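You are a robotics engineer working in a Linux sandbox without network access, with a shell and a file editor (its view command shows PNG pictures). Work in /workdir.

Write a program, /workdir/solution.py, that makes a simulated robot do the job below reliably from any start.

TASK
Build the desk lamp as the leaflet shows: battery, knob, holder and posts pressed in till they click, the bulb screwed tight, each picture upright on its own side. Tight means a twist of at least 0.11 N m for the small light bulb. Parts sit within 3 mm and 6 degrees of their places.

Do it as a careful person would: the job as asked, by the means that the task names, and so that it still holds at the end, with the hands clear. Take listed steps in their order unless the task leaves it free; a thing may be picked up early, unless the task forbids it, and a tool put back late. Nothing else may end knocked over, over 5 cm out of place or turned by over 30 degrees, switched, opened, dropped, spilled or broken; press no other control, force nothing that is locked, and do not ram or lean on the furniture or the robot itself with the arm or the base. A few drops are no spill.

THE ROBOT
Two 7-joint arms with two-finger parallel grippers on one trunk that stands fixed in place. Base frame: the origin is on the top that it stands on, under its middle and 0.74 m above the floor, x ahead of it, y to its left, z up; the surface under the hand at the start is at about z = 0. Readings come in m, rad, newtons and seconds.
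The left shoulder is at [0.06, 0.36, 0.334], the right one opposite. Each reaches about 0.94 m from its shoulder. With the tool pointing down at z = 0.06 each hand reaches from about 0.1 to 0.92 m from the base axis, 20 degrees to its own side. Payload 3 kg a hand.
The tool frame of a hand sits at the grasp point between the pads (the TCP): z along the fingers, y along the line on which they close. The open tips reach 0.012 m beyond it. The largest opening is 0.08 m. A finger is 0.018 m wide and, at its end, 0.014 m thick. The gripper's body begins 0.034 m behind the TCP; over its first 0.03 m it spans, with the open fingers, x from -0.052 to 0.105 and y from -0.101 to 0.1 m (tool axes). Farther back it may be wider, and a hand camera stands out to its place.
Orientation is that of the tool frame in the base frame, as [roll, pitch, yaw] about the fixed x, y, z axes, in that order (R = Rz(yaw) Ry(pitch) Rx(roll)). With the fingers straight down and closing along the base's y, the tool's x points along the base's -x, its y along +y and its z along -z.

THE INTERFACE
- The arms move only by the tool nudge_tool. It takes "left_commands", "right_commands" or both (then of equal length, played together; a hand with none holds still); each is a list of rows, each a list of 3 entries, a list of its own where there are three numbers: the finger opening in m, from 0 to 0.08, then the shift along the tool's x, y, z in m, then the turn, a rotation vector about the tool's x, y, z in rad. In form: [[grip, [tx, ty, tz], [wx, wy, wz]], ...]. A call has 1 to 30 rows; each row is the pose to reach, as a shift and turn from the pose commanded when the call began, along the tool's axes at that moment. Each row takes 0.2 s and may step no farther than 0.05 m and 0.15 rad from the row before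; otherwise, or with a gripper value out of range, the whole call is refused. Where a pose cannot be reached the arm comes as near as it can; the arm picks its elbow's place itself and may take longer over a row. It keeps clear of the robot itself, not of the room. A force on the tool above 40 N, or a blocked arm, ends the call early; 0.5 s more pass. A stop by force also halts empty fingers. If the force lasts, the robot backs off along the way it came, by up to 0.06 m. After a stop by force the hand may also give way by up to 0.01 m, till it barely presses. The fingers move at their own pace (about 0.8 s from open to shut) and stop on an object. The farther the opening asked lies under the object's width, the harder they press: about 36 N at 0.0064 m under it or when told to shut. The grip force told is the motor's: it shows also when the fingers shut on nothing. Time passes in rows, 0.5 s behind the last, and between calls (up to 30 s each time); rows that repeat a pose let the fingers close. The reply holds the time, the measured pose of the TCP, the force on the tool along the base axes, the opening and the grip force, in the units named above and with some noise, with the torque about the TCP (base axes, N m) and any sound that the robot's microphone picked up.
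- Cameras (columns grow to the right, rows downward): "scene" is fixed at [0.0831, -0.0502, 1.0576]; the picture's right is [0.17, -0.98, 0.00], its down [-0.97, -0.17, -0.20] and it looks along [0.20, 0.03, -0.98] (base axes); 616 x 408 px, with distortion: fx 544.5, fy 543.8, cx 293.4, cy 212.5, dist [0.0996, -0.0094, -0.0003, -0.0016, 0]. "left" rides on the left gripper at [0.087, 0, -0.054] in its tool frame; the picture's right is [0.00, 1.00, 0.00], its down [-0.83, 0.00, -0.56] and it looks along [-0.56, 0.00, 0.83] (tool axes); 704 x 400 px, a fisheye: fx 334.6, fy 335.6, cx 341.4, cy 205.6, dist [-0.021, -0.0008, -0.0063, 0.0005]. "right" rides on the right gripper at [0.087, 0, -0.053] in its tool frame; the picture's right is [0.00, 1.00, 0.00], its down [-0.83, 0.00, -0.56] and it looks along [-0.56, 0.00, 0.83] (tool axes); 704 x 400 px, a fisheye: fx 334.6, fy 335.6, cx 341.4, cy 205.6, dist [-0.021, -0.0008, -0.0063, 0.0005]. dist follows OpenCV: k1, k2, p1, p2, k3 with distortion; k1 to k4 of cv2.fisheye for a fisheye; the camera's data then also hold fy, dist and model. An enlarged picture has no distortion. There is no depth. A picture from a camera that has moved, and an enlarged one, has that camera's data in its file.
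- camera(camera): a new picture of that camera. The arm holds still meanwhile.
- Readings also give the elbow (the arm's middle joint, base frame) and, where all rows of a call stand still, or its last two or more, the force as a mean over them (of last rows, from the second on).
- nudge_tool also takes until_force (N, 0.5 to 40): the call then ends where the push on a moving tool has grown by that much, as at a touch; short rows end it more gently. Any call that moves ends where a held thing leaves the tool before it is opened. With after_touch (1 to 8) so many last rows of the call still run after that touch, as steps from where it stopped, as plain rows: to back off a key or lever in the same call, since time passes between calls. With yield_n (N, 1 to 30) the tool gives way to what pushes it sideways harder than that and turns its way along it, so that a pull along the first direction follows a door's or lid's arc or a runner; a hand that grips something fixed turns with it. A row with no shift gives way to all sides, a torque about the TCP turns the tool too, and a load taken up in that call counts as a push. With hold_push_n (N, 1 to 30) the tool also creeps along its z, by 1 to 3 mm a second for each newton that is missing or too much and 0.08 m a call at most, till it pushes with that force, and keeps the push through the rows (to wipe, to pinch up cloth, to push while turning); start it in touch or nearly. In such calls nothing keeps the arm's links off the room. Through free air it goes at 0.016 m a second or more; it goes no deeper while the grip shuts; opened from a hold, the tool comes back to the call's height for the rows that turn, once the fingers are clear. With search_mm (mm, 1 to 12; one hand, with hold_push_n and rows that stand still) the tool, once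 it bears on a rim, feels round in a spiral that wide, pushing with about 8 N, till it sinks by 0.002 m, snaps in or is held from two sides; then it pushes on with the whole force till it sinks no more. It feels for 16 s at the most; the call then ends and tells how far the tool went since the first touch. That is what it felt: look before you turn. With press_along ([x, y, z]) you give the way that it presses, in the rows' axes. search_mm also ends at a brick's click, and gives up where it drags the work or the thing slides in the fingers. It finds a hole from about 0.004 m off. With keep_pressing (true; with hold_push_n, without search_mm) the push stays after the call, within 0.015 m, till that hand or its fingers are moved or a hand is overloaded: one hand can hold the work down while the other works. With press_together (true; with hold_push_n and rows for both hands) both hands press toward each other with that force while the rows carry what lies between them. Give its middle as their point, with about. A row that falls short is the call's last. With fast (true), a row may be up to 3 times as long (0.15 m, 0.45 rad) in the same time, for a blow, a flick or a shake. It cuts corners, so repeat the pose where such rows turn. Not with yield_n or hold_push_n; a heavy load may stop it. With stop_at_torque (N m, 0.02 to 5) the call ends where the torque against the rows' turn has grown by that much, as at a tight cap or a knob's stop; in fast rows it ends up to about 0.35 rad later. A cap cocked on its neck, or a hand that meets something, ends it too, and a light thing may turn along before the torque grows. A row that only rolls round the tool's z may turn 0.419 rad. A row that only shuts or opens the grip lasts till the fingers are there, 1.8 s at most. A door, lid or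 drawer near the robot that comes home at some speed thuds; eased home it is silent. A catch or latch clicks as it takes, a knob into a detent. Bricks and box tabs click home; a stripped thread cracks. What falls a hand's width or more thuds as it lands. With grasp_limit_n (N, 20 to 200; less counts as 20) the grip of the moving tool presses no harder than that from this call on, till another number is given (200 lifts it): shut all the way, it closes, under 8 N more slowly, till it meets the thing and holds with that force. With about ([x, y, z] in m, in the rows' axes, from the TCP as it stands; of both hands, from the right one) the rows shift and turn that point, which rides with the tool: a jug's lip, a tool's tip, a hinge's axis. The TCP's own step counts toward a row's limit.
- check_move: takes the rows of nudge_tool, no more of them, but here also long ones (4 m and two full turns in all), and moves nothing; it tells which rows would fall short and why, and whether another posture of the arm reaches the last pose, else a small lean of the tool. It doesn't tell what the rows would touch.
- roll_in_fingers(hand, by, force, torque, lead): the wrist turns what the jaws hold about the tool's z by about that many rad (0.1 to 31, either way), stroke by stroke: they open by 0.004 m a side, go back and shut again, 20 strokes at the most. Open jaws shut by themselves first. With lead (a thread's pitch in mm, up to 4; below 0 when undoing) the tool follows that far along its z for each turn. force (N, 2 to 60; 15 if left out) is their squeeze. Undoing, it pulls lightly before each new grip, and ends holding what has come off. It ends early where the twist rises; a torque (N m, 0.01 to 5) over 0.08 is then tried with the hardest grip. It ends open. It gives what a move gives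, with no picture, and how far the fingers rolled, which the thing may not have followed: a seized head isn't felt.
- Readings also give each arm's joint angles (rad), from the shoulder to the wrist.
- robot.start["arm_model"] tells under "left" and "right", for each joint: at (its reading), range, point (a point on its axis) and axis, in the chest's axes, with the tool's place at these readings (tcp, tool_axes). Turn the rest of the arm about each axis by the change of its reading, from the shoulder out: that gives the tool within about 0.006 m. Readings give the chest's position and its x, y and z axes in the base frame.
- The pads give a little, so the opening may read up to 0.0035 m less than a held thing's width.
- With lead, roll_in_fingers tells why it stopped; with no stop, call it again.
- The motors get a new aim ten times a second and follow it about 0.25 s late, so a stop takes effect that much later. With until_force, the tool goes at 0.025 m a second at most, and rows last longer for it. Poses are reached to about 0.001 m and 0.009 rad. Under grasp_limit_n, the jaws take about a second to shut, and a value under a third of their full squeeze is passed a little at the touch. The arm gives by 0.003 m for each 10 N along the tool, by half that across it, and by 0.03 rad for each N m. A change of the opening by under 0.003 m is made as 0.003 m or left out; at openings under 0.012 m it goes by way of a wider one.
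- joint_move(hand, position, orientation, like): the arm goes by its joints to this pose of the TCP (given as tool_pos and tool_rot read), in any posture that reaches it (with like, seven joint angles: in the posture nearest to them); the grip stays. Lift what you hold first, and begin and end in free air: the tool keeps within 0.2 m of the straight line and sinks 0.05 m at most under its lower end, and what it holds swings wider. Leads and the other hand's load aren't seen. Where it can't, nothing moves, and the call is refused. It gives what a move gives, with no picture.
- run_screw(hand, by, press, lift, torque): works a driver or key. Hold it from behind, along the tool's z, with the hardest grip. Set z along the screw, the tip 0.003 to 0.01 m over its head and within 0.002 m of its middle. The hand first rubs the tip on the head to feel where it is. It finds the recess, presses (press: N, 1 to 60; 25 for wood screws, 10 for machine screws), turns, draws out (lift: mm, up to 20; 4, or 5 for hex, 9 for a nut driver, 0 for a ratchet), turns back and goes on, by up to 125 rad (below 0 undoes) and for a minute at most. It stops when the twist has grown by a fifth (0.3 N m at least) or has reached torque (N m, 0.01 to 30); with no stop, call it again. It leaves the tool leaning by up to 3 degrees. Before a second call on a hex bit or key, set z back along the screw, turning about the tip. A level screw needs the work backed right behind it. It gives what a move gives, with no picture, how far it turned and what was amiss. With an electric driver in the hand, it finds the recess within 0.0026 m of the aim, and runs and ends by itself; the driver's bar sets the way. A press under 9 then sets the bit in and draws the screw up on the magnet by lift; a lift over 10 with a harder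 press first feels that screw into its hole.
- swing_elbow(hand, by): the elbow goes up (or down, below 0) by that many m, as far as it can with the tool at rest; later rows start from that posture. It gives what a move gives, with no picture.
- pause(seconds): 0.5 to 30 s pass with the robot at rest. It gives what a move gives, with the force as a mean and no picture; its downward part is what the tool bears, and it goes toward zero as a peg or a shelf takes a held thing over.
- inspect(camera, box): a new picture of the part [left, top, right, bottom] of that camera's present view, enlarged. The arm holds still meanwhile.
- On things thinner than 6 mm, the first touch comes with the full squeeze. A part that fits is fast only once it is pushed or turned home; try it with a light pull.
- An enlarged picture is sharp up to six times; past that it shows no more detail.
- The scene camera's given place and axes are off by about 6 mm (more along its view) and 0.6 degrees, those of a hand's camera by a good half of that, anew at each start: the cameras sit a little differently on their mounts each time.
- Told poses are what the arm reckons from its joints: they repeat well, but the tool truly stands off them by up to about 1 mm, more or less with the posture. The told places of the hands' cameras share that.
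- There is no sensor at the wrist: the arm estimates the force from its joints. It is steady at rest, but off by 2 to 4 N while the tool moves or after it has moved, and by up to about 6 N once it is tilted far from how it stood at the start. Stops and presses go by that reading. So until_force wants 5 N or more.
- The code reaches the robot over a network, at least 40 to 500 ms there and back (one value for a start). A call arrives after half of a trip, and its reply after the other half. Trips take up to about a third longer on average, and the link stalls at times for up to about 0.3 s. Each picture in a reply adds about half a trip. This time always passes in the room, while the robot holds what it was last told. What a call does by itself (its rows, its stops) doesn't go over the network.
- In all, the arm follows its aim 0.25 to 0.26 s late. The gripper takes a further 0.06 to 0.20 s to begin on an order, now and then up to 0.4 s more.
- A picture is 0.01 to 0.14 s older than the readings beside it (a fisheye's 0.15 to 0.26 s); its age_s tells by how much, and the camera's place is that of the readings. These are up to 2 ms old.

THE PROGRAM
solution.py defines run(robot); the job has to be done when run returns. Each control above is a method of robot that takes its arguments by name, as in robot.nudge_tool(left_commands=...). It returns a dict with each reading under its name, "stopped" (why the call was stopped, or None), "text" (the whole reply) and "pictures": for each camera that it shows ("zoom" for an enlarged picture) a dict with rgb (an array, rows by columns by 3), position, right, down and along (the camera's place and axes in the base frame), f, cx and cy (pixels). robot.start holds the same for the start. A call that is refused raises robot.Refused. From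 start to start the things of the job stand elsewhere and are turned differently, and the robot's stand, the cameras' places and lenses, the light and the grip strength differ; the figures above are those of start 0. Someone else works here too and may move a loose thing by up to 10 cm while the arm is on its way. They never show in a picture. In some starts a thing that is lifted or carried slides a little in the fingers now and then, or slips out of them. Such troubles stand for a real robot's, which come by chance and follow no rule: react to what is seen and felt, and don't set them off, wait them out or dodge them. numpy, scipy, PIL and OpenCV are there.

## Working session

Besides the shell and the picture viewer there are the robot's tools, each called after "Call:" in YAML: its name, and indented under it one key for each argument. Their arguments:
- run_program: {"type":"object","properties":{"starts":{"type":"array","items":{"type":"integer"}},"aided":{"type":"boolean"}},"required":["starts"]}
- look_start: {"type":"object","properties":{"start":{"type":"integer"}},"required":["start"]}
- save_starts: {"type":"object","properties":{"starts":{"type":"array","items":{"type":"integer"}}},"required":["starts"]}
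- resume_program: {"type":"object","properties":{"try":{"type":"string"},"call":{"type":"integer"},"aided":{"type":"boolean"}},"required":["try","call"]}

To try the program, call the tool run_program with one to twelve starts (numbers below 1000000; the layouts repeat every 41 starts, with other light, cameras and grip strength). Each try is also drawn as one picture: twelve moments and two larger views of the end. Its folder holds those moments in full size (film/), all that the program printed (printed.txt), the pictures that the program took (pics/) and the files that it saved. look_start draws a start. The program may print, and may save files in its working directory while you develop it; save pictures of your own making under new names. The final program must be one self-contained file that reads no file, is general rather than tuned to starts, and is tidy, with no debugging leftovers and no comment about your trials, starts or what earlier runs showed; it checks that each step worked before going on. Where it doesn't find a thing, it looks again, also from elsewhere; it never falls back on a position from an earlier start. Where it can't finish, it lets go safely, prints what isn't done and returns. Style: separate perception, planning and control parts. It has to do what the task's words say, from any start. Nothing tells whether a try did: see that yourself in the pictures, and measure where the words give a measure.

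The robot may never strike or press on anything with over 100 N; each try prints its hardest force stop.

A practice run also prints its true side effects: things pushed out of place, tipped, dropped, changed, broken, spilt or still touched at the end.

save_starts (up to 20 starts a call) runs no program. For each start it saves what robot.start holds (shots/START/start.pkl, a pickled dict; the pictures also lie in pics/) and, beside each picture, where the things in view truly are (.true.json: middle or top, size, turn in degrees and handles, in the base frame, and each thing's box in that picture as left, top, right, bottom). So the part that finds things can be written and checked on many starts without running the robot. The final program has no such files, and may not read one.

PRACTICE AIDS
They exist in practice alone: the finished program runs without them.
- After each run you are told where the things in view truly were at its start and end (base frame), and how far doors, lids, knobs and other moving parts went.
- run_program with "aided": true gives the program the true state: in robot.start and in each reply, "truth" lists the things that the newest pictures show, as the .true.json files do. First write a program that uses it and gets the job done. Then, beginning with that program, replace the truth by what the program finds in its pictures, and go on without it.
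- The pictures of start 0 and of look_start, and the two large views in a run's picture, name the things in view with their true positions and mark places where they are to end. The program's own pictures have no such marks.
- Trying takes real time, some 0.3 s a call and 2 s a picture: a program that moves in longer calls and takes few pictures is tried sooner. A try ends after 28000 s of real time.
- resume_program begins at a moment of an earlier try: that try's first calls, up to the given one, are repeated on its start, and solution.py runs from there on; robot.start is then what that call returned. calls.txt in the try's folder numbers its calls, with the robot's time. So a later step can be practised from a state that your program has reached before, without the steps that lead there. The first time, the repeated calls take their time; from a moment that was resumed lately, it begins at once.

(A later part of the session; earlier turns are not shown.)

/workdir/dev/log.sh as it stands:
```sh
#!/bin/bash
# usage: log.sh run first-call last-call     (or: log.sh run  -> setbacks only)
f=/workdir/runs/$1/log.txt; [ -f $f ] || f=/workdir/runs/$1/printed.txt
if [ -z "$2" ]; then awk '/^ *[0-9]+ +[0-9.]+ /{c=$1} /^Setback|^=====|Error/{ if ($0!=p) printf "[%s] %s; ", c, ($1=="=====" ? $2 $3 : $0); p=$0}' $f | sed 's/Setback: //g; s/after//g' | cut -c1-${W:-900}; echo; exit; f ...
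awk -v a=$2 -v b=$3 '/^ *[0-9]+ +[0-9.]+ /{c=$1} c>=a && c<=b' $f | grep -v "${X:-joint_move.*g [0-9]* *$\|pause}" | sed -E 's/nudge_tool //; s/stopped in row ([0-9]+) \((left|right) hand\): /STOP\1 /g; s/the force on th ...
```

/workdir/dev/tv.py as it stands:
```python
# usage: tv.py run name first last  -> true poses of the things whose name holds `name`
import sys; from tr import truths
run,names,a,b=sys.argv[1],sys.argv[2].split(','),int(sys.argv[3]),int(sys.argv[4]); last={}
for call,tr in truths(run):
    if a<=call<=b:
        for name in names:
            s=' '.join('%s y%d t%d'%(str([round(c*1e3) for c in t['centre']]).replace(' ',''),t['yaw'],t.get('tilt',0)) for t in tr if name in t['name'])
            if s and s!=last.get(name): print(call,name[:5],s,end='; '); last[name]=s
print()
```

Call:
run_program:
  starts: [0,14,17,1,3,4,5,19]
  aided: true

```text
start 0: the program ran to its end; ended at 1415 s after 826 calls; force stops 1, the hardest at 40 N; side effects: none; picture: runs/032_start0/film.png
truly, at the start (base frame, m): lamp base middle [0.305, 0.003, 0.018], turned 52.0 degrees; green tree panel middle [0.414, 0.423, 0.059], turned -86.0 degrees; blue rocket panel middle [0.427, 0.259, 0.059], turned -86.0 degrees; yellow star panel middle [0.433, 0.178, 0.059], turned -86.0 degrees; red heart panel middle [0.418, 0.341, 0.059], turned -86.0 degrees; lamp roof middle [0.231, 0.255, 0.012], turned 115.0 degrees; corner post middle [0.356, -0.197, 0.072], turned -97.0 degrees; corner post middle [0.349, -0.249, 0.072], turned -97.0 degrees; corner post middle [0.343, -0.3, 0.072], turned -97.0 degrees; corner post middle [0.337, -0.352, 0.072], turned -97.0 degrees; bulb holder middle [0.471, 0.008, 0.014], turned 163.0 degrees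; small light bulb middle [0.495, -0.146, 0.014], turned -75.0 degrees; lamp battery middle [0.079, -0.183, 0.009], turned 120.0 degrees; dimmer knob middle [0.419, -0.277, 0.009], turned -51.0 degrees; lamp leaflet middle [0.652, -0.013, 0.133], turned -90.0 degrees; lamp parts stand middle [0.311, -0.27, 0.009], turned -97.0 degrees
truly, at the end (base frame, m): lamp base middle [0.303, 0.002, 0.018], turned 51.0 degrees; green tree panel middle [0.249, 0.046, 0.075], turned -129.0 degrees; blue rocket panel middle [0.255, -0.011, 0.075], turned -39.0 degrees; yellow star panel middle [0.305, 0.052, 0.075], turned -39.0 degrees; red heart panel middle [0.311, -0.005, 0.075], turned -129.0 degrees; lamp roof middle [0.28, 0.022, 0.142], turned -39.0 degrees; corner post middle [0.224, 0.015, 0.074], turned -129.0 degrees; corner post middle [0.274, 0.077, 0.074], turned -129.0 degrees; corner post middle [0.286, -0.035, 0.074], turned -129.0 degrees; corner post middle [0.336, 0.027, 0.074], turned -39.0 degrees; bulb holder middle [0.28, 0.021, 0.028], turned 47.0 degrees; small light bulb middle [0.28, 0.021, 0.061], turned -6.0 degrees; lamp battery middle [0.333, -0.054, 0.029], turned 52.0 degrees; dimmer knob middle [0.371, -0.006, 0.033], turned -62.0 degrees
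The lamp is built.

start 14: the program ran to its end; ended at 1607 s after 933 calls; force stops 0; side effects: none; picture: runs/032_start14/film.png
truly, at the start (base frame, m): lamp base middle [0.336, 0.065, 0.018], turned -90.0 degrees; green tree panel middle [0.312, 0.432, 0.059], turned -75.0 degrees; blue rocket panel middle [0.354, 0.274, 0.059], turned -75.0 degrees; yellow star panel middle [0.374, 0.194, 0.059], turned -75.0 degrees; red heart panel middle [0.33, 0.352, 0.059], turned -75.0 degrees; lamp roof middle [0.151, 0.213, 0.012], turned -142.0 degrees; corner post middle [0.338, -0.105, 0.072], turned -79.0 degrees; corner post middle [0.348, -0.156, 0.072], turned -79.0 degrees; corner post middle [0.358, -0.207, 0.072], turned -79.0 degrees; corner post middle [0.367, -0.258, 0.072], turned -79.0 degrees; bulb holder middle [0.338, -0.043, 0.014], turned 16.0 degrees; small light bulb middle [0.182, 0.036, 0.014], turned 69.0 degrees; lamp battery middle [0.163, -0.141, 0.009], turned -132.0 degrees; dimmer knob middle [0.085, -0.094, 0.009], turned -78.0 degrees; lamp parts stand middle [0.319, -0.188, 0.009], turned -79.0 degrees; lamp leaflet middle [0.594, 0.012, 0.133], turned -98.0 degrees
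truly, at the end (base frame, m): lamp base middle [0.336, 0.067, 0.018], turned -92.0 degrees; green tree panel middle [0.406, 0.065, 0.075], turned 88.0 degrees; blue rocket panel middle [0.368, 0.107, 0.075], turned -2.0 degrees; yellow star panel middle [0.365, 0.026, 0.075], turned 178.0 degrees; red heart panel middle [0.326, 0.068, 0.075], turned -92.0 degrees; lamp roof middle [0.367, 0.066, 0.142], turned -92.0 degrees; corner post middle [0.407, 0.105, 0.074], turned 178.0 degrees; corner post middle [0.405, 0.025, 0.074], turned -2.0 degrees; corner post middle [0.327, 0.108, 0.074], turned -2.0 degrees; corner post middle [0.325, 0.028, 0.074], turned 88.0 degrees; bulb holder middle [0.366, 0.066, 0.028], turned 174.0 degrees; lamp battery middle [0.279, 0.094, 0.029], turned -92.0 degrees; dimmer knob middle [0.277, 0.033, 0.033], turned -118.0 degrees
The lamp is built.

start 17: the program ran to its end; ended at 4905 s after 2656 calls; force stops 2, the hardest at 40 N; side effects: none; picture: runs/032_start17/film.png
truly, at the start (base frame, m): lamp base middle [0.369, 0.089, 0.018], turned 165.0 degrees; green tree panel middle [0.378, 0.496, 0.059], turned -77.0 degrees; blue rocket panel middle [0.415, 0.336, 0.059], turned -77.0 degrees; yellow star panel middle [0.434, 0.256, 0.059], turned -77.0 degrees; red heart panel middle [0.394, 0.415, 0.059], turned -77.0 degrees; lamp roof middle [0.184, 0.282, 0.012], turned 89.0 degrees; corner post middle [0.392, -0.062, 0.072], turned -95.0 degrees; corner post middle [0.387, -0.113, 0.072], turned -95.0 degrees; corner post middle [0.382, -0.165, 0.072], turned -95.0 degrees; corner post middle [0.377, -0.217, 0.072], turned -95.0 degrees; bulb holder middle [0.483, -0.056, 0.014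], turned -15.0 degrees; small light bulb middle [0.272, -0.322, 0.014], turned -78.0 degrees; lamp battery middle [0.129, -0.064, 0.009], turned -69.0 degrees; dimmer knob middle [0.124, 0.064, 0.009], turned 118.0 degrees; lamp leaflet middle [0.65, 0.207, 0.133], turned -88.0 degrees; panel stand middle [0.404, 0.376, 0.01], turned -77.0 degrees
truly, at the end (base frame, m): lamp base middle [0.368, 0.091, 0.018], turned 165.0 degrees; green tree panel middle [0.352, 0.032, 0.071], turned -36.0 degrees; blue rocket panel middle [0.414, 0.336, 0.059], turned -77.0 degrees; yellow star panel middle [0.433, 0.256, 0.059], turned -77.0 degrees; red heart panel middle [0.395, 0.416, 0.059], turned -77.0 degrees; lamp roof middle [0.184, 0.282, 0.012], turned 89.0 degrees; corner post middle [0.388, 0.013, 0.074], turned 165.0 degrees; corner post middle [0.311, 0.034, 0.074], turned -15.0 degrees; corner post middle [0.409, 0.09, 0.074], turned -105.0 degrees; corner post middle [0.332, 0.111, 0.074], turned -15.0 degrees; bulb holder middle [0.36, 0.062, 0.028], turned 161.0 degrees; small light bulb middle [0.36, 0.062, 0.061], turned -97.0 degrees; lamp battery middle [0.407, 0.14, 0.029], turned 165.0 degrees; dimmer knob middle [0.348, 0.157, 0.033], turned 72.0 degrees
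Stopped: the tree couldn't be fitted. Not fitted: tree, rocket, star, heart, roof.

start 1: the program ran to its end; ended at 1707 s after 989 calls; force stops 0; side effects: none; picture: runs/032_start1/film.png
truly, at the start (base frame, m): lamp base middle [0.264, 0.076, 0.018], turned 99.0 degrees; green tree panel middle [0.413, 0.489, 0.059], turned -95.0 degrees; blue rocket panel middle [0.4, 0.326, 0.059], turned -95.0 degrees; yellow star panel middle [0.393, 0.244, 0.059], turned -95.0 degrees; red heart panel middle [0.404, 0.408, 0.059], turned -95.0 degrees; lamp roof middle [0.215, 0.332, 0.012], turned 157.0 degrees; corner post middle [0.438, -0.087, 0.072], turned -90.0 degrees; corner post middle [0.438, -0.139, 0.072], turned -90.0 degrees; corner post middle [0.438, -0.191, 0.072], turned -90.0 degrees; corner post middle [0.438, -0.243, 0.072], turned -90.0 degrees; bulb holder middle [0.504, -0.019, 0.014], turned 105.0 degrees; small light bulb middle [0.48, 0.089, 0.014], turned -61.0 degrees; lamp battery middle [0.25, 0.191, 0.009], turned 160.0 degrees; dimmer knob middle [0.171, -0.101, 0.009], turned 165.0 degrees; panel stand middle [0.402, 0.367, 0.01], turned -95.0 degrees; lamp leaflet middle [0.66, 0.11, 0.133], turned -90.0 degrees
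truly, at the end (base frame, m): lamp base middle [0.264, 0.073, 0.018], turned 93.0 degrees; green tree panel middle [0.194, 0.07, 0.075], turned -87.0 degrees; blue rocket panel middle [0.235, 0.032, 0.075], turned -177.0 degrees; yellow star panel middle [0.232, 0.112, 0.075], turned -177.0 degrees; red heart panel middle [0.273, 0.073, 0.075], turned 92.0 degrees; lamp roof middle [0.234, 0.071, 0.142], turned -177.0 degrees; corner post middle [0.195, 0.03, 0.074], turned -177.0 degrees; corner post middle [0.192, 0.11, 0.074], turned -177.0 degrees; corner post middle [0.275, 0.034, 0.074], turned 2.0 degrees; corner post middle [0.272, 0.114, 0.074], turned -178.0 degrees; bulb holder middle [0.234, 0.072, 0.028], turned 179.0 degrees; small light bulb middle [0.234, 0.072, 0.062], turned -13.0 degrees; lamp battery middle [0.323, 0.051, 0.029], turned 93.0 degrees; dimmer knob middle [0.32, 0.112, 0.033], turned 141.0 degrees
The lamp is built.

start 3: the program ran to its end; ended at 1154 s after 756 calls; force stops 0; side effects: none; picture: runs/032_start3/film.png
truly, at the start (base frame, m): lamp base middle [0.368, 0.014, 0.018], turned -93.0 degrees; green tree panel middle [0.483, 0.397, 0.059], turned -92.0 degrees; blue rocket panel middle [0.477, 0.233, 0.059], turned -92.0 degrees; yellow star panel middle [0.473, 0.151, 0.059], turned -92.0 degrees; red heart panel middle [0.477, 0.315, 0.059], turned -92.0 degrees; lamp roof middle [0.186, 0.211, 0.012], turned -62.0 degrees; corner post middle [0.368, -0.208, 0.072], turned -83.0 degrees; corner post middle [0.375, -0.259, 0.072], turned -83.0 degrees; corner post middle [0.382, -0.311, 0.072], turned -83.0 degrees; corner post middle [0.389, -0.363, 0.072], turned -83.0 degrees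; bulb holder middle [0.139, -0.006, 0.014], turned -157.0 degrees; small light bulb middle [0.467, -0.2, 0.014], turned 25.0 degrees; lamp battery middle [0.344, -0.086, 0.009], turned -7.0 degrees; dimmer knob middle [0.188, -0.145, 0.009], turned 165.0 degrees; lamp leaflet middle [0.645, 0.046, 0.133], turned -91.0 degrees; panel stand middle [0.477, 0.274, 0.01], turned -92.0 degrees
truly, at the end (base frame, m): lamp base middle [0.366, 0.015, 0.018], turned -94.0 degrees; green tree panel middle [0.435, 0.01, 0.075], turned -94.0 degrees; blue rocket panel middle [0.399, 0.052, 0.075], turned -4.0 degrees; yellow star panel middle [0.392, -0.027, 0.075], turned 176.0 degrees; red heart panel middle [0.356, 0.016, 0.075], turned -94.0 degrees; lamp roof middle [0.396, 0.013, 0.142], turned 175.0 degrees; corner post middle [0.439, 0.05, 0.074], turned -95.0 degrees; corner post middle [0.433, -0.03, 0.074], turned -94.0 degrees; corner post middle [0.359, 0.056, 0.074], turned -4.0 degrees; corner post middle [0.353, -0.024, 0.074], turned -94.0 degrees; small light bulb middle [0.396, 0.013, 0.062], turned 12.0 degrees; lamp battery middle [0.31, 0.045, 0.029], turned -94.0 degrees; dimmer knob middle [0.305, -0.016, 0.033], turned 162.0 degrees
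The lamp is built.

start 4: the program ran to its end; ended at 1702 s after 902 calls; force stops 0; side effects: none; picture: runs/032_start4/film.png
truly, at the start (base frame, m): lamp base middle [0.303, 0.127, 0.018], turned -87.0 degrees; green tree panel middle [0.377, 0.49, 0.059], turned -62.0 degrees; blue rocket panel middle [0.453, 0.344, 0.059], turned -62.0 degrees; yellow star panel middle [0.491, 0.272, 0.059], turned -62.0 degrees; red heart panel middle [0.412, 0.416, 0.059], turned -62.0 degrees; lamp roof middle [0.215, 0.295, 0.012], turned 97.0 degrees; corner post middle [0.426, -0.045, 0.072], turned -94.0 degrees; corner post middle [0.422, -0.097, 0.072], turned -94.0 degrees; corner post middle [0.418, -0.149, 0.072], turned -94.0 degrees; corner post middle [0.415, -0.201, 0.072], turned -94.0 degrees; bulb holder middle [0.509, 0.016, 0.014], turned -92.0 degrees; small light bulb middle [0.534, -0.187, 0.014], turned 13.0 degrees; lamp battery middle [0.136, 0.099, 0.009], turned -39.0 degrees; dimmer knob middle [0.185, 0.003, 0.009], turned 147.0 degrees; lamp leaflet middle [0.661, 0.07, 0.133], turned -91.0 degrees; panel stand middle [0.432, 0.38, 0.01], turned -62.0 degrees
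truly, at the end (base frame, m): lamp base middle [0.309, 0.124, 0.018], turned -91.0 degrees; green tree panel middle [0.379, 0.122, 0.075], turned -91.0 degrees; blue rocket panel middle [0.34, 0.164, 0.075], turned -1.0 degrees; yellow star panel middle [0.338, 0.084, 0.075], turned -1.0 degrees; red heart panel middle [0.3, 0.124, 0.075], turned -91.0 degrees; lamp roof middle [0.34, 0.123, 0.142], turned 89.0 degrees; corner post middle [0.38, 0.163, 0.074], turned -1.0 degrees; corner post middle [0.379, 0.083, 0.074], turned -1.0 degrees; corner post middle [0.3, 0.164, 0.074], turned 179.0 degrees; corner post middle [0.299, 0.084, 0.074], turned 89.0 degrees; bulb holder middle [0.339, 0.123, 0.028], turned -94.0 degrees; small light bulb middle [0.339, 0.123, 0.061], turned 165.0 degrees; lamp battery middle [0.252, 0.15, 0.029], turned -91.0 degrees; dimmer knob middle [0.251, 0.089, 0.033], turned -125.0 degrees
The lamp is built.

start 5: the program ran to its end; ended at 1299 s after 807 calls; force stops 0; side effects: none; picture: runs/032_start5/film.png
truly, at the start (base frame, m): lamp base middle [0.293, 0.072, 0.018], turned -94.0 degrees; green tree panel middle [0.413, 0.505, 0.059], turned -82.0 degrees; blue rocket panel middle [0.436, 0.342, 0.059], turned -82.0 degrees; yellow star panel middle [0.447, 0.261, 0.059], turned -82.0 degrees; red heart panel middle [0.422, 0.423, 0.059], turned -82.0 degrees; lamp roof middle [0.293, 0.35, 0.012], turned -15.0 degrees; corner post middle [0.4, -0.076, 0.072], turned -79.0 degrees; corner post middle [0.41, -0.127, 0.072], turned -79.0 degrees; corner post middle [0.42, -0.178, 0.072], turned -79.0 degrees; corner post middle [0.43, -0.229, 0.072], turned -79.0 degrees; bulb holder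 middle [0.143, -0.081, 0.014], turned 28.0 degrees; small light bulb middle [0.454, 0.1, 0.014], turned -79.0 degrees; lamp battery middle [0.529, -0.141, 0.009], turned 69.0 degrees; dimmer knob middle [0.144, -0.006, 0.009], turned -73.0 degrees; lamp leaflet middle [0.633, 0.154, 0.133], turned -87.0 degrees; lamp parts stand middle [0.381, -0.16, 0.009], turned -79.0 degrees
truly, at the end (base frame, m): lamp base middle [0.292, 0.07, 0.018], turned -96.0 degrees; green tree panel middle [0.362, 0.063, 0.075], turned -96.0 degrees; blue rocket panel middle [0.326, 0.106, 0.075], turned -6.0 degrees; yellow star panel middle [0.318, 0.027, 0.075], turned -6.0 degrees; red heart panel middle [0.282, 0.07, 0.075], turned -96.0 degrees; lamp roof middle [0.322, 0.067, 0.142], turned -96.0 degrees; corner post middle [0.366, 0.103, 0.074], turned 174.0 degrees; corner post middle [0.358, 0.023, 0.074], turned -6.0 degrees; corner post middle [0.286, 0.111, 0.074], turned -6.0 degrees; corner post middle [0.278, 0.031, 0.074], turned -96.0 degrees; small light bulb middle [0.322, 0.067, 0.061], turned 121.0 degrees; lamp battery middle [0.237, 0.1, 0.029], turned -96.0 degrees; dimmer knob middle [0.231, 0.04, 0.033], turned -109.0 degrees
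The lamp is built.

start 19: the program ran to its end; ended at 1540 s after 783 calls; force stops 0; side effects: none; picture: runs/032_start19/film.png
truly, at the start (base frame, m): lamp base middle [0.349, 0.017, 0.018], turned -79.0 degrees; green tree panel middle [0.376, 0.415, 0.059], turned -69.0 degrees; blue rocket panel middle [0.434, 0.262, 0.059], turned -69.0 degrees; yellow star panel middle [0.464, 0.186, 0.059], turned -69.0 degrees; red heart panel middle [0.403, 0.338, 0.059], turned -69.0 degrees; lamp roof middle [0.242, 0.291, 0.012], turned 8.0 degrees; corner post middle [0.416, -0.172, 0.072], turned -90.0 degrees; corner post middle [0.416, -0.224, 0.072], turned -90.0 degrees; corner post middle [0.416, -0.276, 0.072], turned -90.0 degrees; corner post middle [0.416, -0.328, 0.072], turned -90.0 degrees; bulb holder middle [0.252, -0.16, 0.014], turned 74.0 degrees; small light bulb middle [0.457, -0.322, 0.014], turned -154.0 degrees; lamp leaflet middle [0.632, -0.062, 0.133], turned -94.0 degrees; lamp parts stand middle [0.381, -0.25, 0.009], turned -90.0 degrees; panel stand middle [0.418, 0.3, 0.01], turned -69.0 degrees
truly, at the end (base frame, m): lamp base middle [0.346, 0.018, 0.018], turned -82.0 degrees; green tree panel middle [0.416, 0.027, 0.075], turned -82.0 degrees; blue rocket panel middle [0.37, 0.062, 0.075], turned -171.0 degrees; yellow star panel middle [0.382, -0.018, 0.075], turned 8.0 degrees; red heart panel middle [0.336, 0.016, 0.075], turned -82.0 degrees; lamp roof middle [0.376, 0.023, 0.142], turned 98.0 degrees; corner post middle [0.409, 0.067, 0.074], turned 9.0 degrees; corner post middle [0.421, -0.012, 0.074], turned 9.0 degrees; corner post middle [0.33, 0.056, 0.074], turned 9.0 degrees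; corner post middle [0.342, -0.023, 0.074], turned 8.0 degrees; small light bulb middle [0.376, 0.022, 0.061], turned -27.0 degrees; lamp battery middle [0.285, 0.034, 0.029], turned -81.0 degrees; dimmer knob middle [0.294, -0.026, 0.033], turned 7.0 degrees
The lamp is built.
```

```bash
cd /workdir/dev; for s in 0 14 17 1 3 4 5 19; do echo "--$s"; W=1300 ./log.sh 032_start$s; done; grep -h "above 40\|over 40\|40 N" ../runs/032_start{0,17}/log.txt | cut -c1-220
```

```text
--0
[63] battery; [127] knob; [137] the knob isn't where it was; [217] holder; [283] bulb; [427] post1; [466] post2; [510] post3; [554] post4; [596] tree; [642] rocket; [697] star; [738] heart; [782] roof; [826] end; 

--14
[63] battery; [165] the battery didn't go in; [237] knob; [299] holder; [375] bulb; [547] post1; [592] post2; [637] post3; [681] post4; [724] tree; [767] rocket; [806] star; [843] heart; [890] roof; [933] end; 

--17
[62] battery; [129] stopped in row 1 (left hand): the force on the tool passed its limit at 40 N (the readings are from  the stop); the commanded pose is now the measured one; [130] knob; [201] holder; [263] bulb; [447] post1; [492] post2; [535] post3; [575] post4; [617] tree; [647] the tree slipped out of the fingers; [780] the tree isn't to be found; [2656] end; 

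--1
[64] battery; [107] knob; [154] holder; [187] the holder isn't where it was; [294] bulb; [502] post1; [549] post2; [590] post3; [628] post4; [672] tree; [716] rocket; [733] the rocket slipped out of the fingers; [845] star; [898] heart; [941] roof; [989] end; 

--3
[65] battery; [109] knob; [151] holder; [252] bulb; [395] post1; [433] post2; [475] post3; [515] post4; [556] tree; [594] rocket; [635] star; [676] heart; [713] roof; [756] end; 

--4
[64] battery; [102] knob; [144] holder; [249] bulb; [325] the bulb didn't go in; [432] post1; [474] post2; [515] post3; [559] post4; [599] tree; [645] rocket; [688] the rocket didn't go in; [696] the base isn't where it was; [756] star; [797] heart; [838] roof; [846] the right arm fell short; [902] end; 

--5
[65] battery; [109] knob; [146] holder; [188] joint_move was refused: it found no way there; nothing moved; [274] bulb; [419] post1; [459] post2; [501] post3; [545] post4; [589] tree; [631] rocket; [674] star; [713] heart; [758] roof; [807] end; 

--19
[66] battery; [113] knob; [157] holder; [229] bulb; [392] post1; [431] post2; [475] post3; [515] post4; [555] tree; [615] rocket; [656] star; [699] heart; [736] roof; [783] end; 

 278  536.9 insert    left  nudge_tool [280.8  20.4  42.5] F [-3.1  3.4  4.2] Mz 0.07 w 25.7 g 36 rows 12 [ 0.03  0.06 17.5  -0.   -0.   -0.  ] {'until_force': 32.0} {'heard': 'snap'} stopped in row 11 (left hand): the f
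 126  217.6 insert    left  nudge_tool [407.5 139.5  34.6] F [-0.4  1.5 -1.3] Mz 0.09 w 26.0 g 25 rows 13 [ 6.57  0.06 17.99  0.   -0.    0.  ] {'until_force': 32.0} {'heard': 'snap'} stopped in row 12 (left hand): the f
 129  220.4 let_go    left  nudge_tool [406.5 139.7  34.6] F [1.3 2.4 1.2] Mz -0.09 w 37.0 g 0 rows 1 [-0.  0. -0. -0.  0. -0.]   stopped in row 1 (left hand): the force on the tool passed its limit at 40 N (the readings
Setback: stopped in row 1 (left hand): the force on the tool passed its limit at 40 N (the readings are from after the stop); the commanded pose is now the measured one
```

```bash
cd /workdir/dev; W=170 ./log.sh 032_start17 630 650; python3 tv.py 032_start17 tree 617 700; echo; W=150 ./log.sh 032_start17 650 782 | grep -v "travel\|wide_views" | head -40
```

```text
 630 1037.0 close_on left [376.3 495.4 103.5] F [-1.6 2.7 2.3] Mz 0.09 w 13.4 g 0 rows 12 [0.27 0.5 35.2 -1.2 0.1 -0.8] {'uf': 8.0} 
 631 1038.0 close_on left [376.2 495.4 103.5] F [-1.6 2.7 2.4] Mz 0.09 w 2.7 g 25 rows 1 [-0. 0. -0. 0. 0. -0.] 
 633 1040.5 pick left [375.9 495. 148.9] F [-1. 2.9 1.1] Mz -0.05 w 2.3 g 24 rows 4 [0.01 -0.0 -45. 0. 0. -0. ] 
 634 1042.2 travel left [375.6 495. 288.6] F [0.6 2.4 1.6] Mz -0.14 w 1.9 g 25 rows 5 [0.02 -0.0 -140. 0. 0. -0. ] 
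 637 1049.6 travel left [349.2 23. 264.2] F [-1. 0.6 1.6] Mz -0.09 w 1.9 g 25 rows 2 [0.01 0.0 40. -0. 0. -0. ] {'uf': 10.0} 
 638 1051.2 gauge_panel left [258.8 -6.6 264.6] F [1.1 1.4 2.1] Mz -0.01 w 1.9 g 25 rows 4 [-78.65 53.0 -0.0 0. -0. -0. ] 
 fit 73 (call 640) gauge tree match 0.74 moved [1.09 0.0 14.6 1.0 -30.0 2.1]
 641 1055.0 gauge_panel left [349.6 22.9 263.9] F [-1.9 3.3 2. ] Mz 0.02 w 1.9 g 25 rows 7 [78.65 -53.0 0.0 0. -0. 0. ] 
 fit 74 (call 643) locate [('Solid match 0.77 moved [-0.17 0.2 -0.1 -1.8 0.1 5.8]
 644 1057.5 travel left [349.3 22.7 304.7] F [-1.2 3.3 1. ] Mz 0.11 w 1.9 g 26 rows 2 [-0.01 -0.0 -40. 0. -0. 0. ] 
 646 1061.8 travel left joint_move [350.3 22.7 313. ] F [-0.2 1.5 2.6] Mz -0.16 w 0.0 g 19 {'heard': 'thud'} stopped (left hand): the held thing left the tool
Setback: the tree slipped out of the fingers
617 tree [378,496,59] y-77 t1; 631 tree [376,495,59] y-77 t0; 633 tree [376,494,88] y-77 t1; 634 tree [376,494,227] y-77 t1; 635 tree [442,272,240] y-136 t1; 636 tree [348,24,243] y164 t1; 637 tree [349,23,203] y165 t1; 638 tree [258,-6,204] y165 t1; 639 tree [259,-7,204] y165 t1; 641 tree [349,23,203] y164 t1; 644 tree [349,23,244] y164 t1; 645 tree [349,22,251] y-106 t2; 646 tree [352,36,79] y-38 t39; 647 tree [352,32,71] y-36 t43; 

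 fit 75 (call 668) berth tree match 0.07 moved [-0.03 -0.1 -0.1 1.1 -8.9 9.6]
 fit 76 (call 672) berth tree match 0.11 moved [0.08 -0.4 -0.0 -7.8 -0.6 -5.4]
 fit 77 (call 679) berth tree match 0.03 moved [0.63 0.2 0.1 -0.7 -3.9 1.4]
 fit 78 (call 683) berth tree match 0.05 moved [-0.46 0.1 0.0 5.0 -2.1 5.9]
 leads [[343.0, 25.0], [182.0, 302.0]] 3s
 study score 0.15 at [351.45 23.7 30.4 ] z axis [-0.8 0.5 0.0] 3s
 fit 79 (call 688) study tree match 0.07 moved [-3.41 24.9 -7.2 -70.6 -16.1 -461.9]
 fit 80 (call 696) study tree match 0.18 moved [-3.41 24.9 -7.2 -70.6 -16.1 -461.9]
 fit 81 (call 704) study tree match 0.16 moved [-3.41 24.9 -7.2 -70.6 -16.1 -461.9]
 study score 0.25 at [202.67 281.7 -0.7] z axis [-0.0 -1. 0. ] 2s
 fit 82 (call 712) study tree match 0.86 moved [-34.54 -2.4 33.3 79.6 1553.0 87.9]
 fit 83 (call 718) study tree match 0.80 moved [-34.54 -2.4 33.3 79.6 1553.0 87.9]
 fit 84 (call 725) study tree match 0.81 moved [-34.54 -2.4 33.3 79.6 1553.0 87.9]
 leads [[338.0, 21.0], [206.0, 283.0]] 3s
 study score 0.15 at [353.55 27.0 2.5] z axis [-0.7 0.6 0.0] 3s
 fit 85 (call 751) study tree match 0.69 moved [3.61 0.5 -9.9 -13.0 -275.3 31.0]
 fit 86 (call 757) study tree match 0.07 moved [3.61 0.5 -9.9 -13.0 -275.3 31.0]
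 fit 87 (call 766) study tree match 0.12 moved [3.61 0.5 -9.9 -13.0 -275.3 31.0]
 study score 0.23 at [202.79 282.3 0.9] z axis [-0.0 -1. 0.0] 2s
 fit 88 (call 771) study tree match 0.89 moved [1.87 -2.9 108.4 60.5 3118.3 69.3]
 fit 89 (call 776) study tree match 0.50 moved [1.87 -2.9 108.4 60.5 3118.3 69.3]
 fit 90 (call 781) study tree match 0.68 moved [1.87 -2.9 108.4 60.5 3118.3 69.3]
Setback: the tree isn't to be found
```

View /workdir/runs/032_start17/film.png

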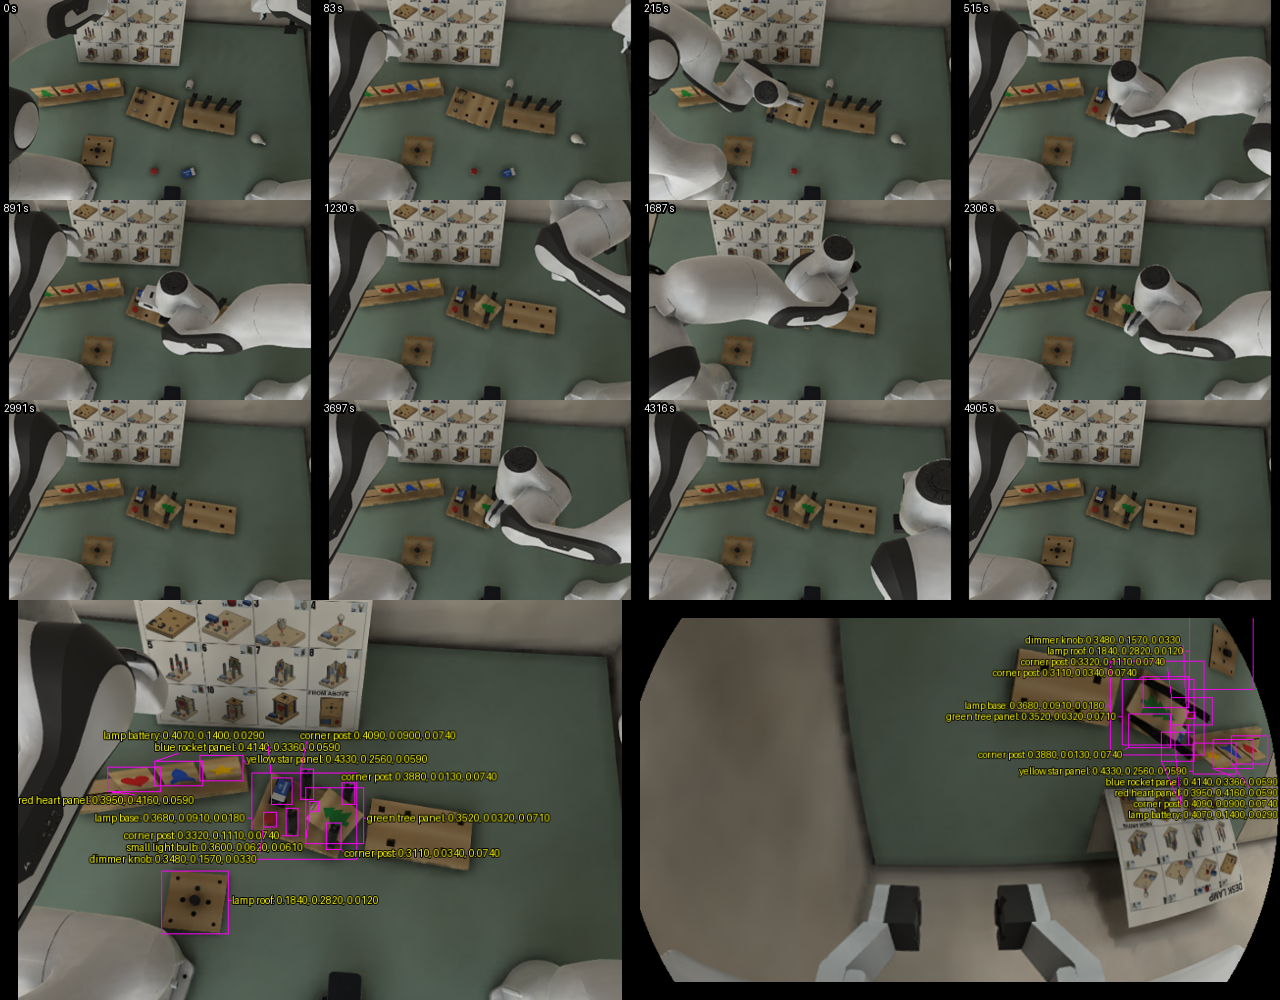

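```bash
cd /workdir/dev; X='joint_move.*g [0-9]* *$\|pause\|home_in\|find_mout' W=160 ./log.sh 032_start4 285 345 | grep -v travel | head -40; python3 tv.py 032_start4 bulb,holder 285 330 | cut -c1-900; echo; X='joint_move.*g [0-9]* *$\|pause\|home_in\|find_mout' W=160 ./log.sh 032_start4 660 697 | grep -v travel;  python3 tv.py 032_start4 rocket,base 655 697
```

```text
 285 576.7 close_on right [202.5 -45.5 13.5] F [2.2 -1.2 1.2] Mz 0.13 w 12.0 g 43 rows 1 [-0. 0. 0. 0. 0. -0.] 
 287 579.8 pick right [202.4 -45.8 58.3] F [-0.1 0.3 -2.7] Mz -0.14 w 12.0 g 44 rows 4 [0.06 0.0 -45. 0. 0. -0. ] 
 292 591.6 hand_over right [481.9 -78.4 205.6] F [0. 0. -1.3] Mz 0.06 w 12.0 g 44 rows 3 [0.33 0.2 60.2 -1.6 1.0 -0.8] 
 295 597.4 hand_over left [426.4 -36.9 273.5] F [-4.1 -2.2 2.1] Mz 0.30 w 59.6 g 0 rows 1 [0. -0. 0. -0. -0. -0.] 
 fit 43 (call 297) gauge BULB match 0.67 moved [-0.96 0. 1.8 -0.2 21.1 0.4]
 fit 44 (call 298) taker BULB match 0.57 moved [-0.25 -0.4 -1.2 0.2 44.8 -1.1]
 299 602.4 close_on left [439.5 -41.7 253.2] F [-3.3 -2.4 1.5] Mz 0.37 w 45.6 g 0 rows 1 [5.63 0.1 24.3 0.5 -67.3 -2.1] {'uf': 8.0} 
 301 607.4 close_on left [459.3 -57.1 228.4] F [-3.1 -1.9 2.4] Mz 0.42 w 45.6 g 0 rows 12 [0.32 -0.1 35.3 1.1 0.6 2.6] {'uf': 8.0} 
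 302 609.4 close_on left [459.2 -57. 228.5] F [-2.9 -1.9 2.5] Mz 0.41 w 32.8 g 43 rows 1 [0. -0. -0. 0. 0. 0.] 
 304 612.0 let_go right [481.7 -78.7 205.5] F [0.2 -0.2 -1.2] Mz 0.04 w 23.2 g 0 rows 1 [0. 0. 0. 0. -0. -0.] 
 305 613.5 let_go right [482.4 -119.6 248.8] F [2.9 0.8 -2.9] Mz 0.10 w 23.2 g 0 rows 3 [0. 0. -60. 0. -0. -0.] 
 fit 45 (call 311) locate BASE match 0.83 moved [0.72 -0.0 -0.1 0.8 -2.2 -1.9]
 fit 46 (call 312) gauge BULB match 0.59 moved [1.05 -0.0 0.0 1.1 -10.2 -1.2]
 313 634.4 line_up left [332.2 129.7 107.5] F [-1.7 -1.8 -0.5] Mz -0.02 w 32.8 g 45 rows 1 [-1.03 -0.5 18.9 -3.4 11.2 6.3 ] {'uf': 8.0} 
 fit 47 (call 315) locate BASE match 0.85 moved [-0.21 0.0 0.2 1.3 -1.2 -0.0]
 fit 48 (call 316) gauge BULB match 0.64 moved [0.1 -0.01 -0.0 3.1 -4. -0.2]
 317 638.5 line_up left [332.6 128.9 100.3] F [0.2 -1.8 0. ] Mz 0.13 w 32.8 g 44 rows 1 [-0.4 -0.5 7.64 1.6 4.8 -2.3] {'uf': 8.0} 
 322 646.5 lower left [332.6 130.1 89.7] F [-2.3 0.7 1.2] Mz 0.03 w 32.8 g 44 rows 12 [-0.22 -0.1 19. 0. -0. 0. ] {'uf': 8.0} STOP6 force
 324 648.9 relax left [333.1 128.9 91. ] F [-1.4 0.2 2.6] Mz -0.18 w 32.8 g 44 rows 1 [-0.2 -0.82 -0.6 7.1 -1.9 -9.0] 
 325 649.9 insert left [333.5 129. 103.5] F [-3. -0.7 1.4] Mz -0.09 w 32.8 g 44 rows 1 [0.18 0.0 -13.0 -0. 0. 0. ] 
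Setback: the bulb didn't go in
 fit 49 (call 330) locate BASE match 0.83 moved [0.54 -0.6 -0.0 2.1 -0.6 -7.5]
 fit 50 (call 331) gauge BULB match 0.52 moved [-0.05 0.0 0.1 1.2 -4.2 0.4]
 332 664.4 line_up left [334.2 128.1 107.3] F [0. -0.7 1.1] Mz 0.10 w 32.8 g 44 rows 1 [-1.34 -1.1 19.1 -2.4 8.1 5.2] {'uf': 8.0} 
 fit 51 (call 334) locate BASE match 0.81 moved [-0.03 -0.0 0. 2.0 0.0 0.5 ]
 fit 52 (call 335) gauge BULB match 0.56 moved [0.08 0. -0.1 0.9 -0.4 -0.3]
 336 668.4 line_up left [333.8 127.8 100. ] F [-2.2 0.5 2.3] Mz 0.00 w 32.8 g 44 rows 1 [0.44 -0.2 7.7 -0.3 -4.6 4.9] {'uf': 8.0} 
 341 677.0 lower left [333.9 128.5 84.6] F [-0.9 1.3 2.6] Mz 0.03 w 32.8 g 44 rows 12 [-0.35 -0.2 19. -0. -0. -0. ] {'uf': 8.0} STOP10 force
 343 679.6 relax left [333.1 128.6 85.1] F [0.4 0.9 0. ] Mz -0.02 w 32.8 g 44 rows 1 [-0. 0. 0. 2. -2. -0.03] 
 344 680.9 let_go left [333.2 128.7 85. ] F [0.3 0.3 0.6] Mz 0.02 w 43.8 g 0 rows 1 [0. 0. 0. 0. -0. -0.] 
 345 682.4 let_go left [333. 128.5 144.7] F [-1. -0.8 -0.2] Mz -0.15 w 43.8 g 0 rows 3 [0.6 0.82 -59.9 0. -0. -0. ] 
285 bulb [332,129,28] y-90 t1 [220,-30,14] y-177 t75; 285 holde [332,129,28] y-90 t1; 286 bulb [332,129,28] y-90 t1 [220,-30,14] y-178 t75; 287 bulb [332,129,28] y-90 t1 [220,-30,58] y-178 t75; 288 bulb [332,129,28] y-90 t1 [220,-30,199] y-178 t75; 289 bulb [332,129,28] y-90 t1 [333,-35,224] y-95 t60; 290 bulb [332,129,28] y-90 t1 [470,-105,261] y-95 t46; 291 bulb [332,129,28] y-90 t1 [470,-105,262] y-95 t46; 292 bulb [332,129,28] y-90 t1 [469,-64,217] y-95 t46; 305 bulb [332,129,28] y-90 t1 [468,-64,217] y-95 t46; 307 bulb [332,129,28] y-90 t1 [476,27,277] y-32 t41; 308 bulb [332,129,28] y-90 t1 [331,128,231] y20 t3; 309 bulb [332,129,28] y-90 t1 [331,128,111] y19 t3; 313 bulb [332,129,28] y-90 t1 [331,129,91] y19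 t3; 314 bulb [332,129,28] y-90 t1 [331,128,91] y19 t3; 317 bulb [332,129,28] y-90 t1 [332,128,84] y19 t3; 318 bulb [332,129,28] y-90 t1 [332,128,85] y19 t3; 319 bulb [332,129,

 663 1281.0 gauge_panel left [330.8 225.6 264.8] F [-0.9 -0.7 -0.2] Mz -0.04 w 1.6 g 44 rows 3 [0.96 59.9 0.2 -0. 0. 0. ] 
 fit 91 (call 665) gauge rocket match 0.71 moved [2.61 0.2 5.4 2.0 -44.4 7.1]
 666 1284.9 gauge_panel left [331.4 164.4 264.7] F [-1.3 1.6 1. ] Mz 0.05 w 1.6 g 44 rows 4 [-0.96 -59.9 -0.2 -0. 0. 0. ] 
 fit 92 (call 668) locate [('Solid match 0.74 moved [-0.02 -0.2 0.0 0.0 0.2 -0.3]
 669 1288.5 line_up left [335.7 164.9 251.2] F [-2.1 -0.3 -0.6] Mz 0.08 w 1.6 g 44 rows 1 [-7.41 -0.2 12.5 -4.4 45.7 -8.3] {'uf': 8.0} 
 fit 93 (call 671) locate [('Solid match 0.77 moved [0.13 0.4 0.0 1.0 0.4 -0.4]
 672 1291.7 line_up left [335.1 164.6 242.5] F [-0.6 0.4 2.2] Mz 0.07 w 1.6 g 44 rows 1 [-2.49 -0.3 7.9 1.5 -1.0 2.2] {'uf': 8.0} 
 683 1313.4 lower left [334.8 165.4 138.2] F [-2.6 2. 2.4] Mz -0.02 w 1.6 g 44 rows 24 [-34.55 -0.6 108.6 -0. 0. -0. ] {'uf': 8.0} STOP19 force
 684 1314.8 lower left [335.3 165.4 138.2] F [-3.1 3.3 4.3] Mz -0.23 w 1.6 g 44 rows 7 [-5.19 -0.8 14.3 1.2 10.9 -6.2] {'uf': 8.0} STOP2 force
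 685 1316.1 lower left [335.7 164.9 138.6] F [-2.8 4.2 4.4] Mz -0.18 w 1.6 g 44 rows 7 [-4.78 -0.7 14.4 -0.7 5.9 -6.3] {'uf': 8.0} STOP2 force
 687 1318.5 relax left [336.6 163.4 138.9] F [-4.4 3.9 4.7] Mz -0.19 w 1.6 g 44 rows 1 [-0.4 -0.79 -0.4 1.3 8.1 -13.2] 
 688 1320.3 insert left [337.8 162.9 246.4] F [-0.7 0.8 -1.3] Mz -0.12 w 1.6 g 44 rows 5 [33.66 1.0 -102.5 0. -0. 0. ] 
Setback: the rocket didn't go in
 692 1328.4 gauge_panel left [358. 225.4 269.2] F [-2. -2.9 1. ] Mz 0.02 w 1.6 g 44 rows 3 [28.05 -60.3 8.6 -0. -0. 0. ] 
 fit 94 (call 694) gauge rocket match 0.74 moved [-1.81 0.0 2.7 -3.3 -11.7 -5.8]
 695 1332.7 gauge_panel left [328.5 165.4 269.5] F [-0.4 -2.2 2.1] Mz -0.02 w 1.6 g 44 rows 5 [-28.05 60.3 -8.6 0. -0. -0. ] 
 fit 95 (call 697) locate [('Solid match 0.30 moved [0.08 -0.2 0.1 0.0 -0.9 11.4]
Setback: the base isn't where it was
655 rocke [451,344,59] y-62 t0; 655 base [301,126,18] y-91 t0; 659 rocke [453,343,86] y-62 t1; 660 rocke [452,344,227] y-62 t1; 661 rocke [333,165,242] y-1 t1; 662 rocke [333,165,202] y-1 t1; 663 rocke [333,225,202] y-1 t1; 666 rocke [333,165,202] y-1 t1; 669 rocke [334,165,188] y0 t2; 670 rocke [334,165,188] y0 t1; 672 rocke [334,165,180] y0 t2; 673 rocke [334,165,179] y0 t2; 674 rocke [334,165,180] y0 t2; 675 rocke [334,165,174] y0 t2; 683 rocke [334,165,75] y-1 t1; 683 base [302,127,18] y-92 t1; 685 rocke [335,165,76] y-1 t1; 685 base [302,127,19] y-92 t1; 686 rocke [334,165,76] y-1 t2; 686 base [302,125,19] y-91 t1; 687 rocke [334,164,76] y0 t2; 687 base [302,124,20] y-91 t1; 688 rocke [336,164,183] y0 t2; 688 base [305,125,18] y-90 t0; 689 rocke [337,164,244] y1 t2; 690 rocke [336,224,279] y-88 t8; 691 rocke [328,165,206] y179 t1; 692 rocke [358,225,206] y179 t0; 695 rocke [328,165,206] y179 t0; 
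```

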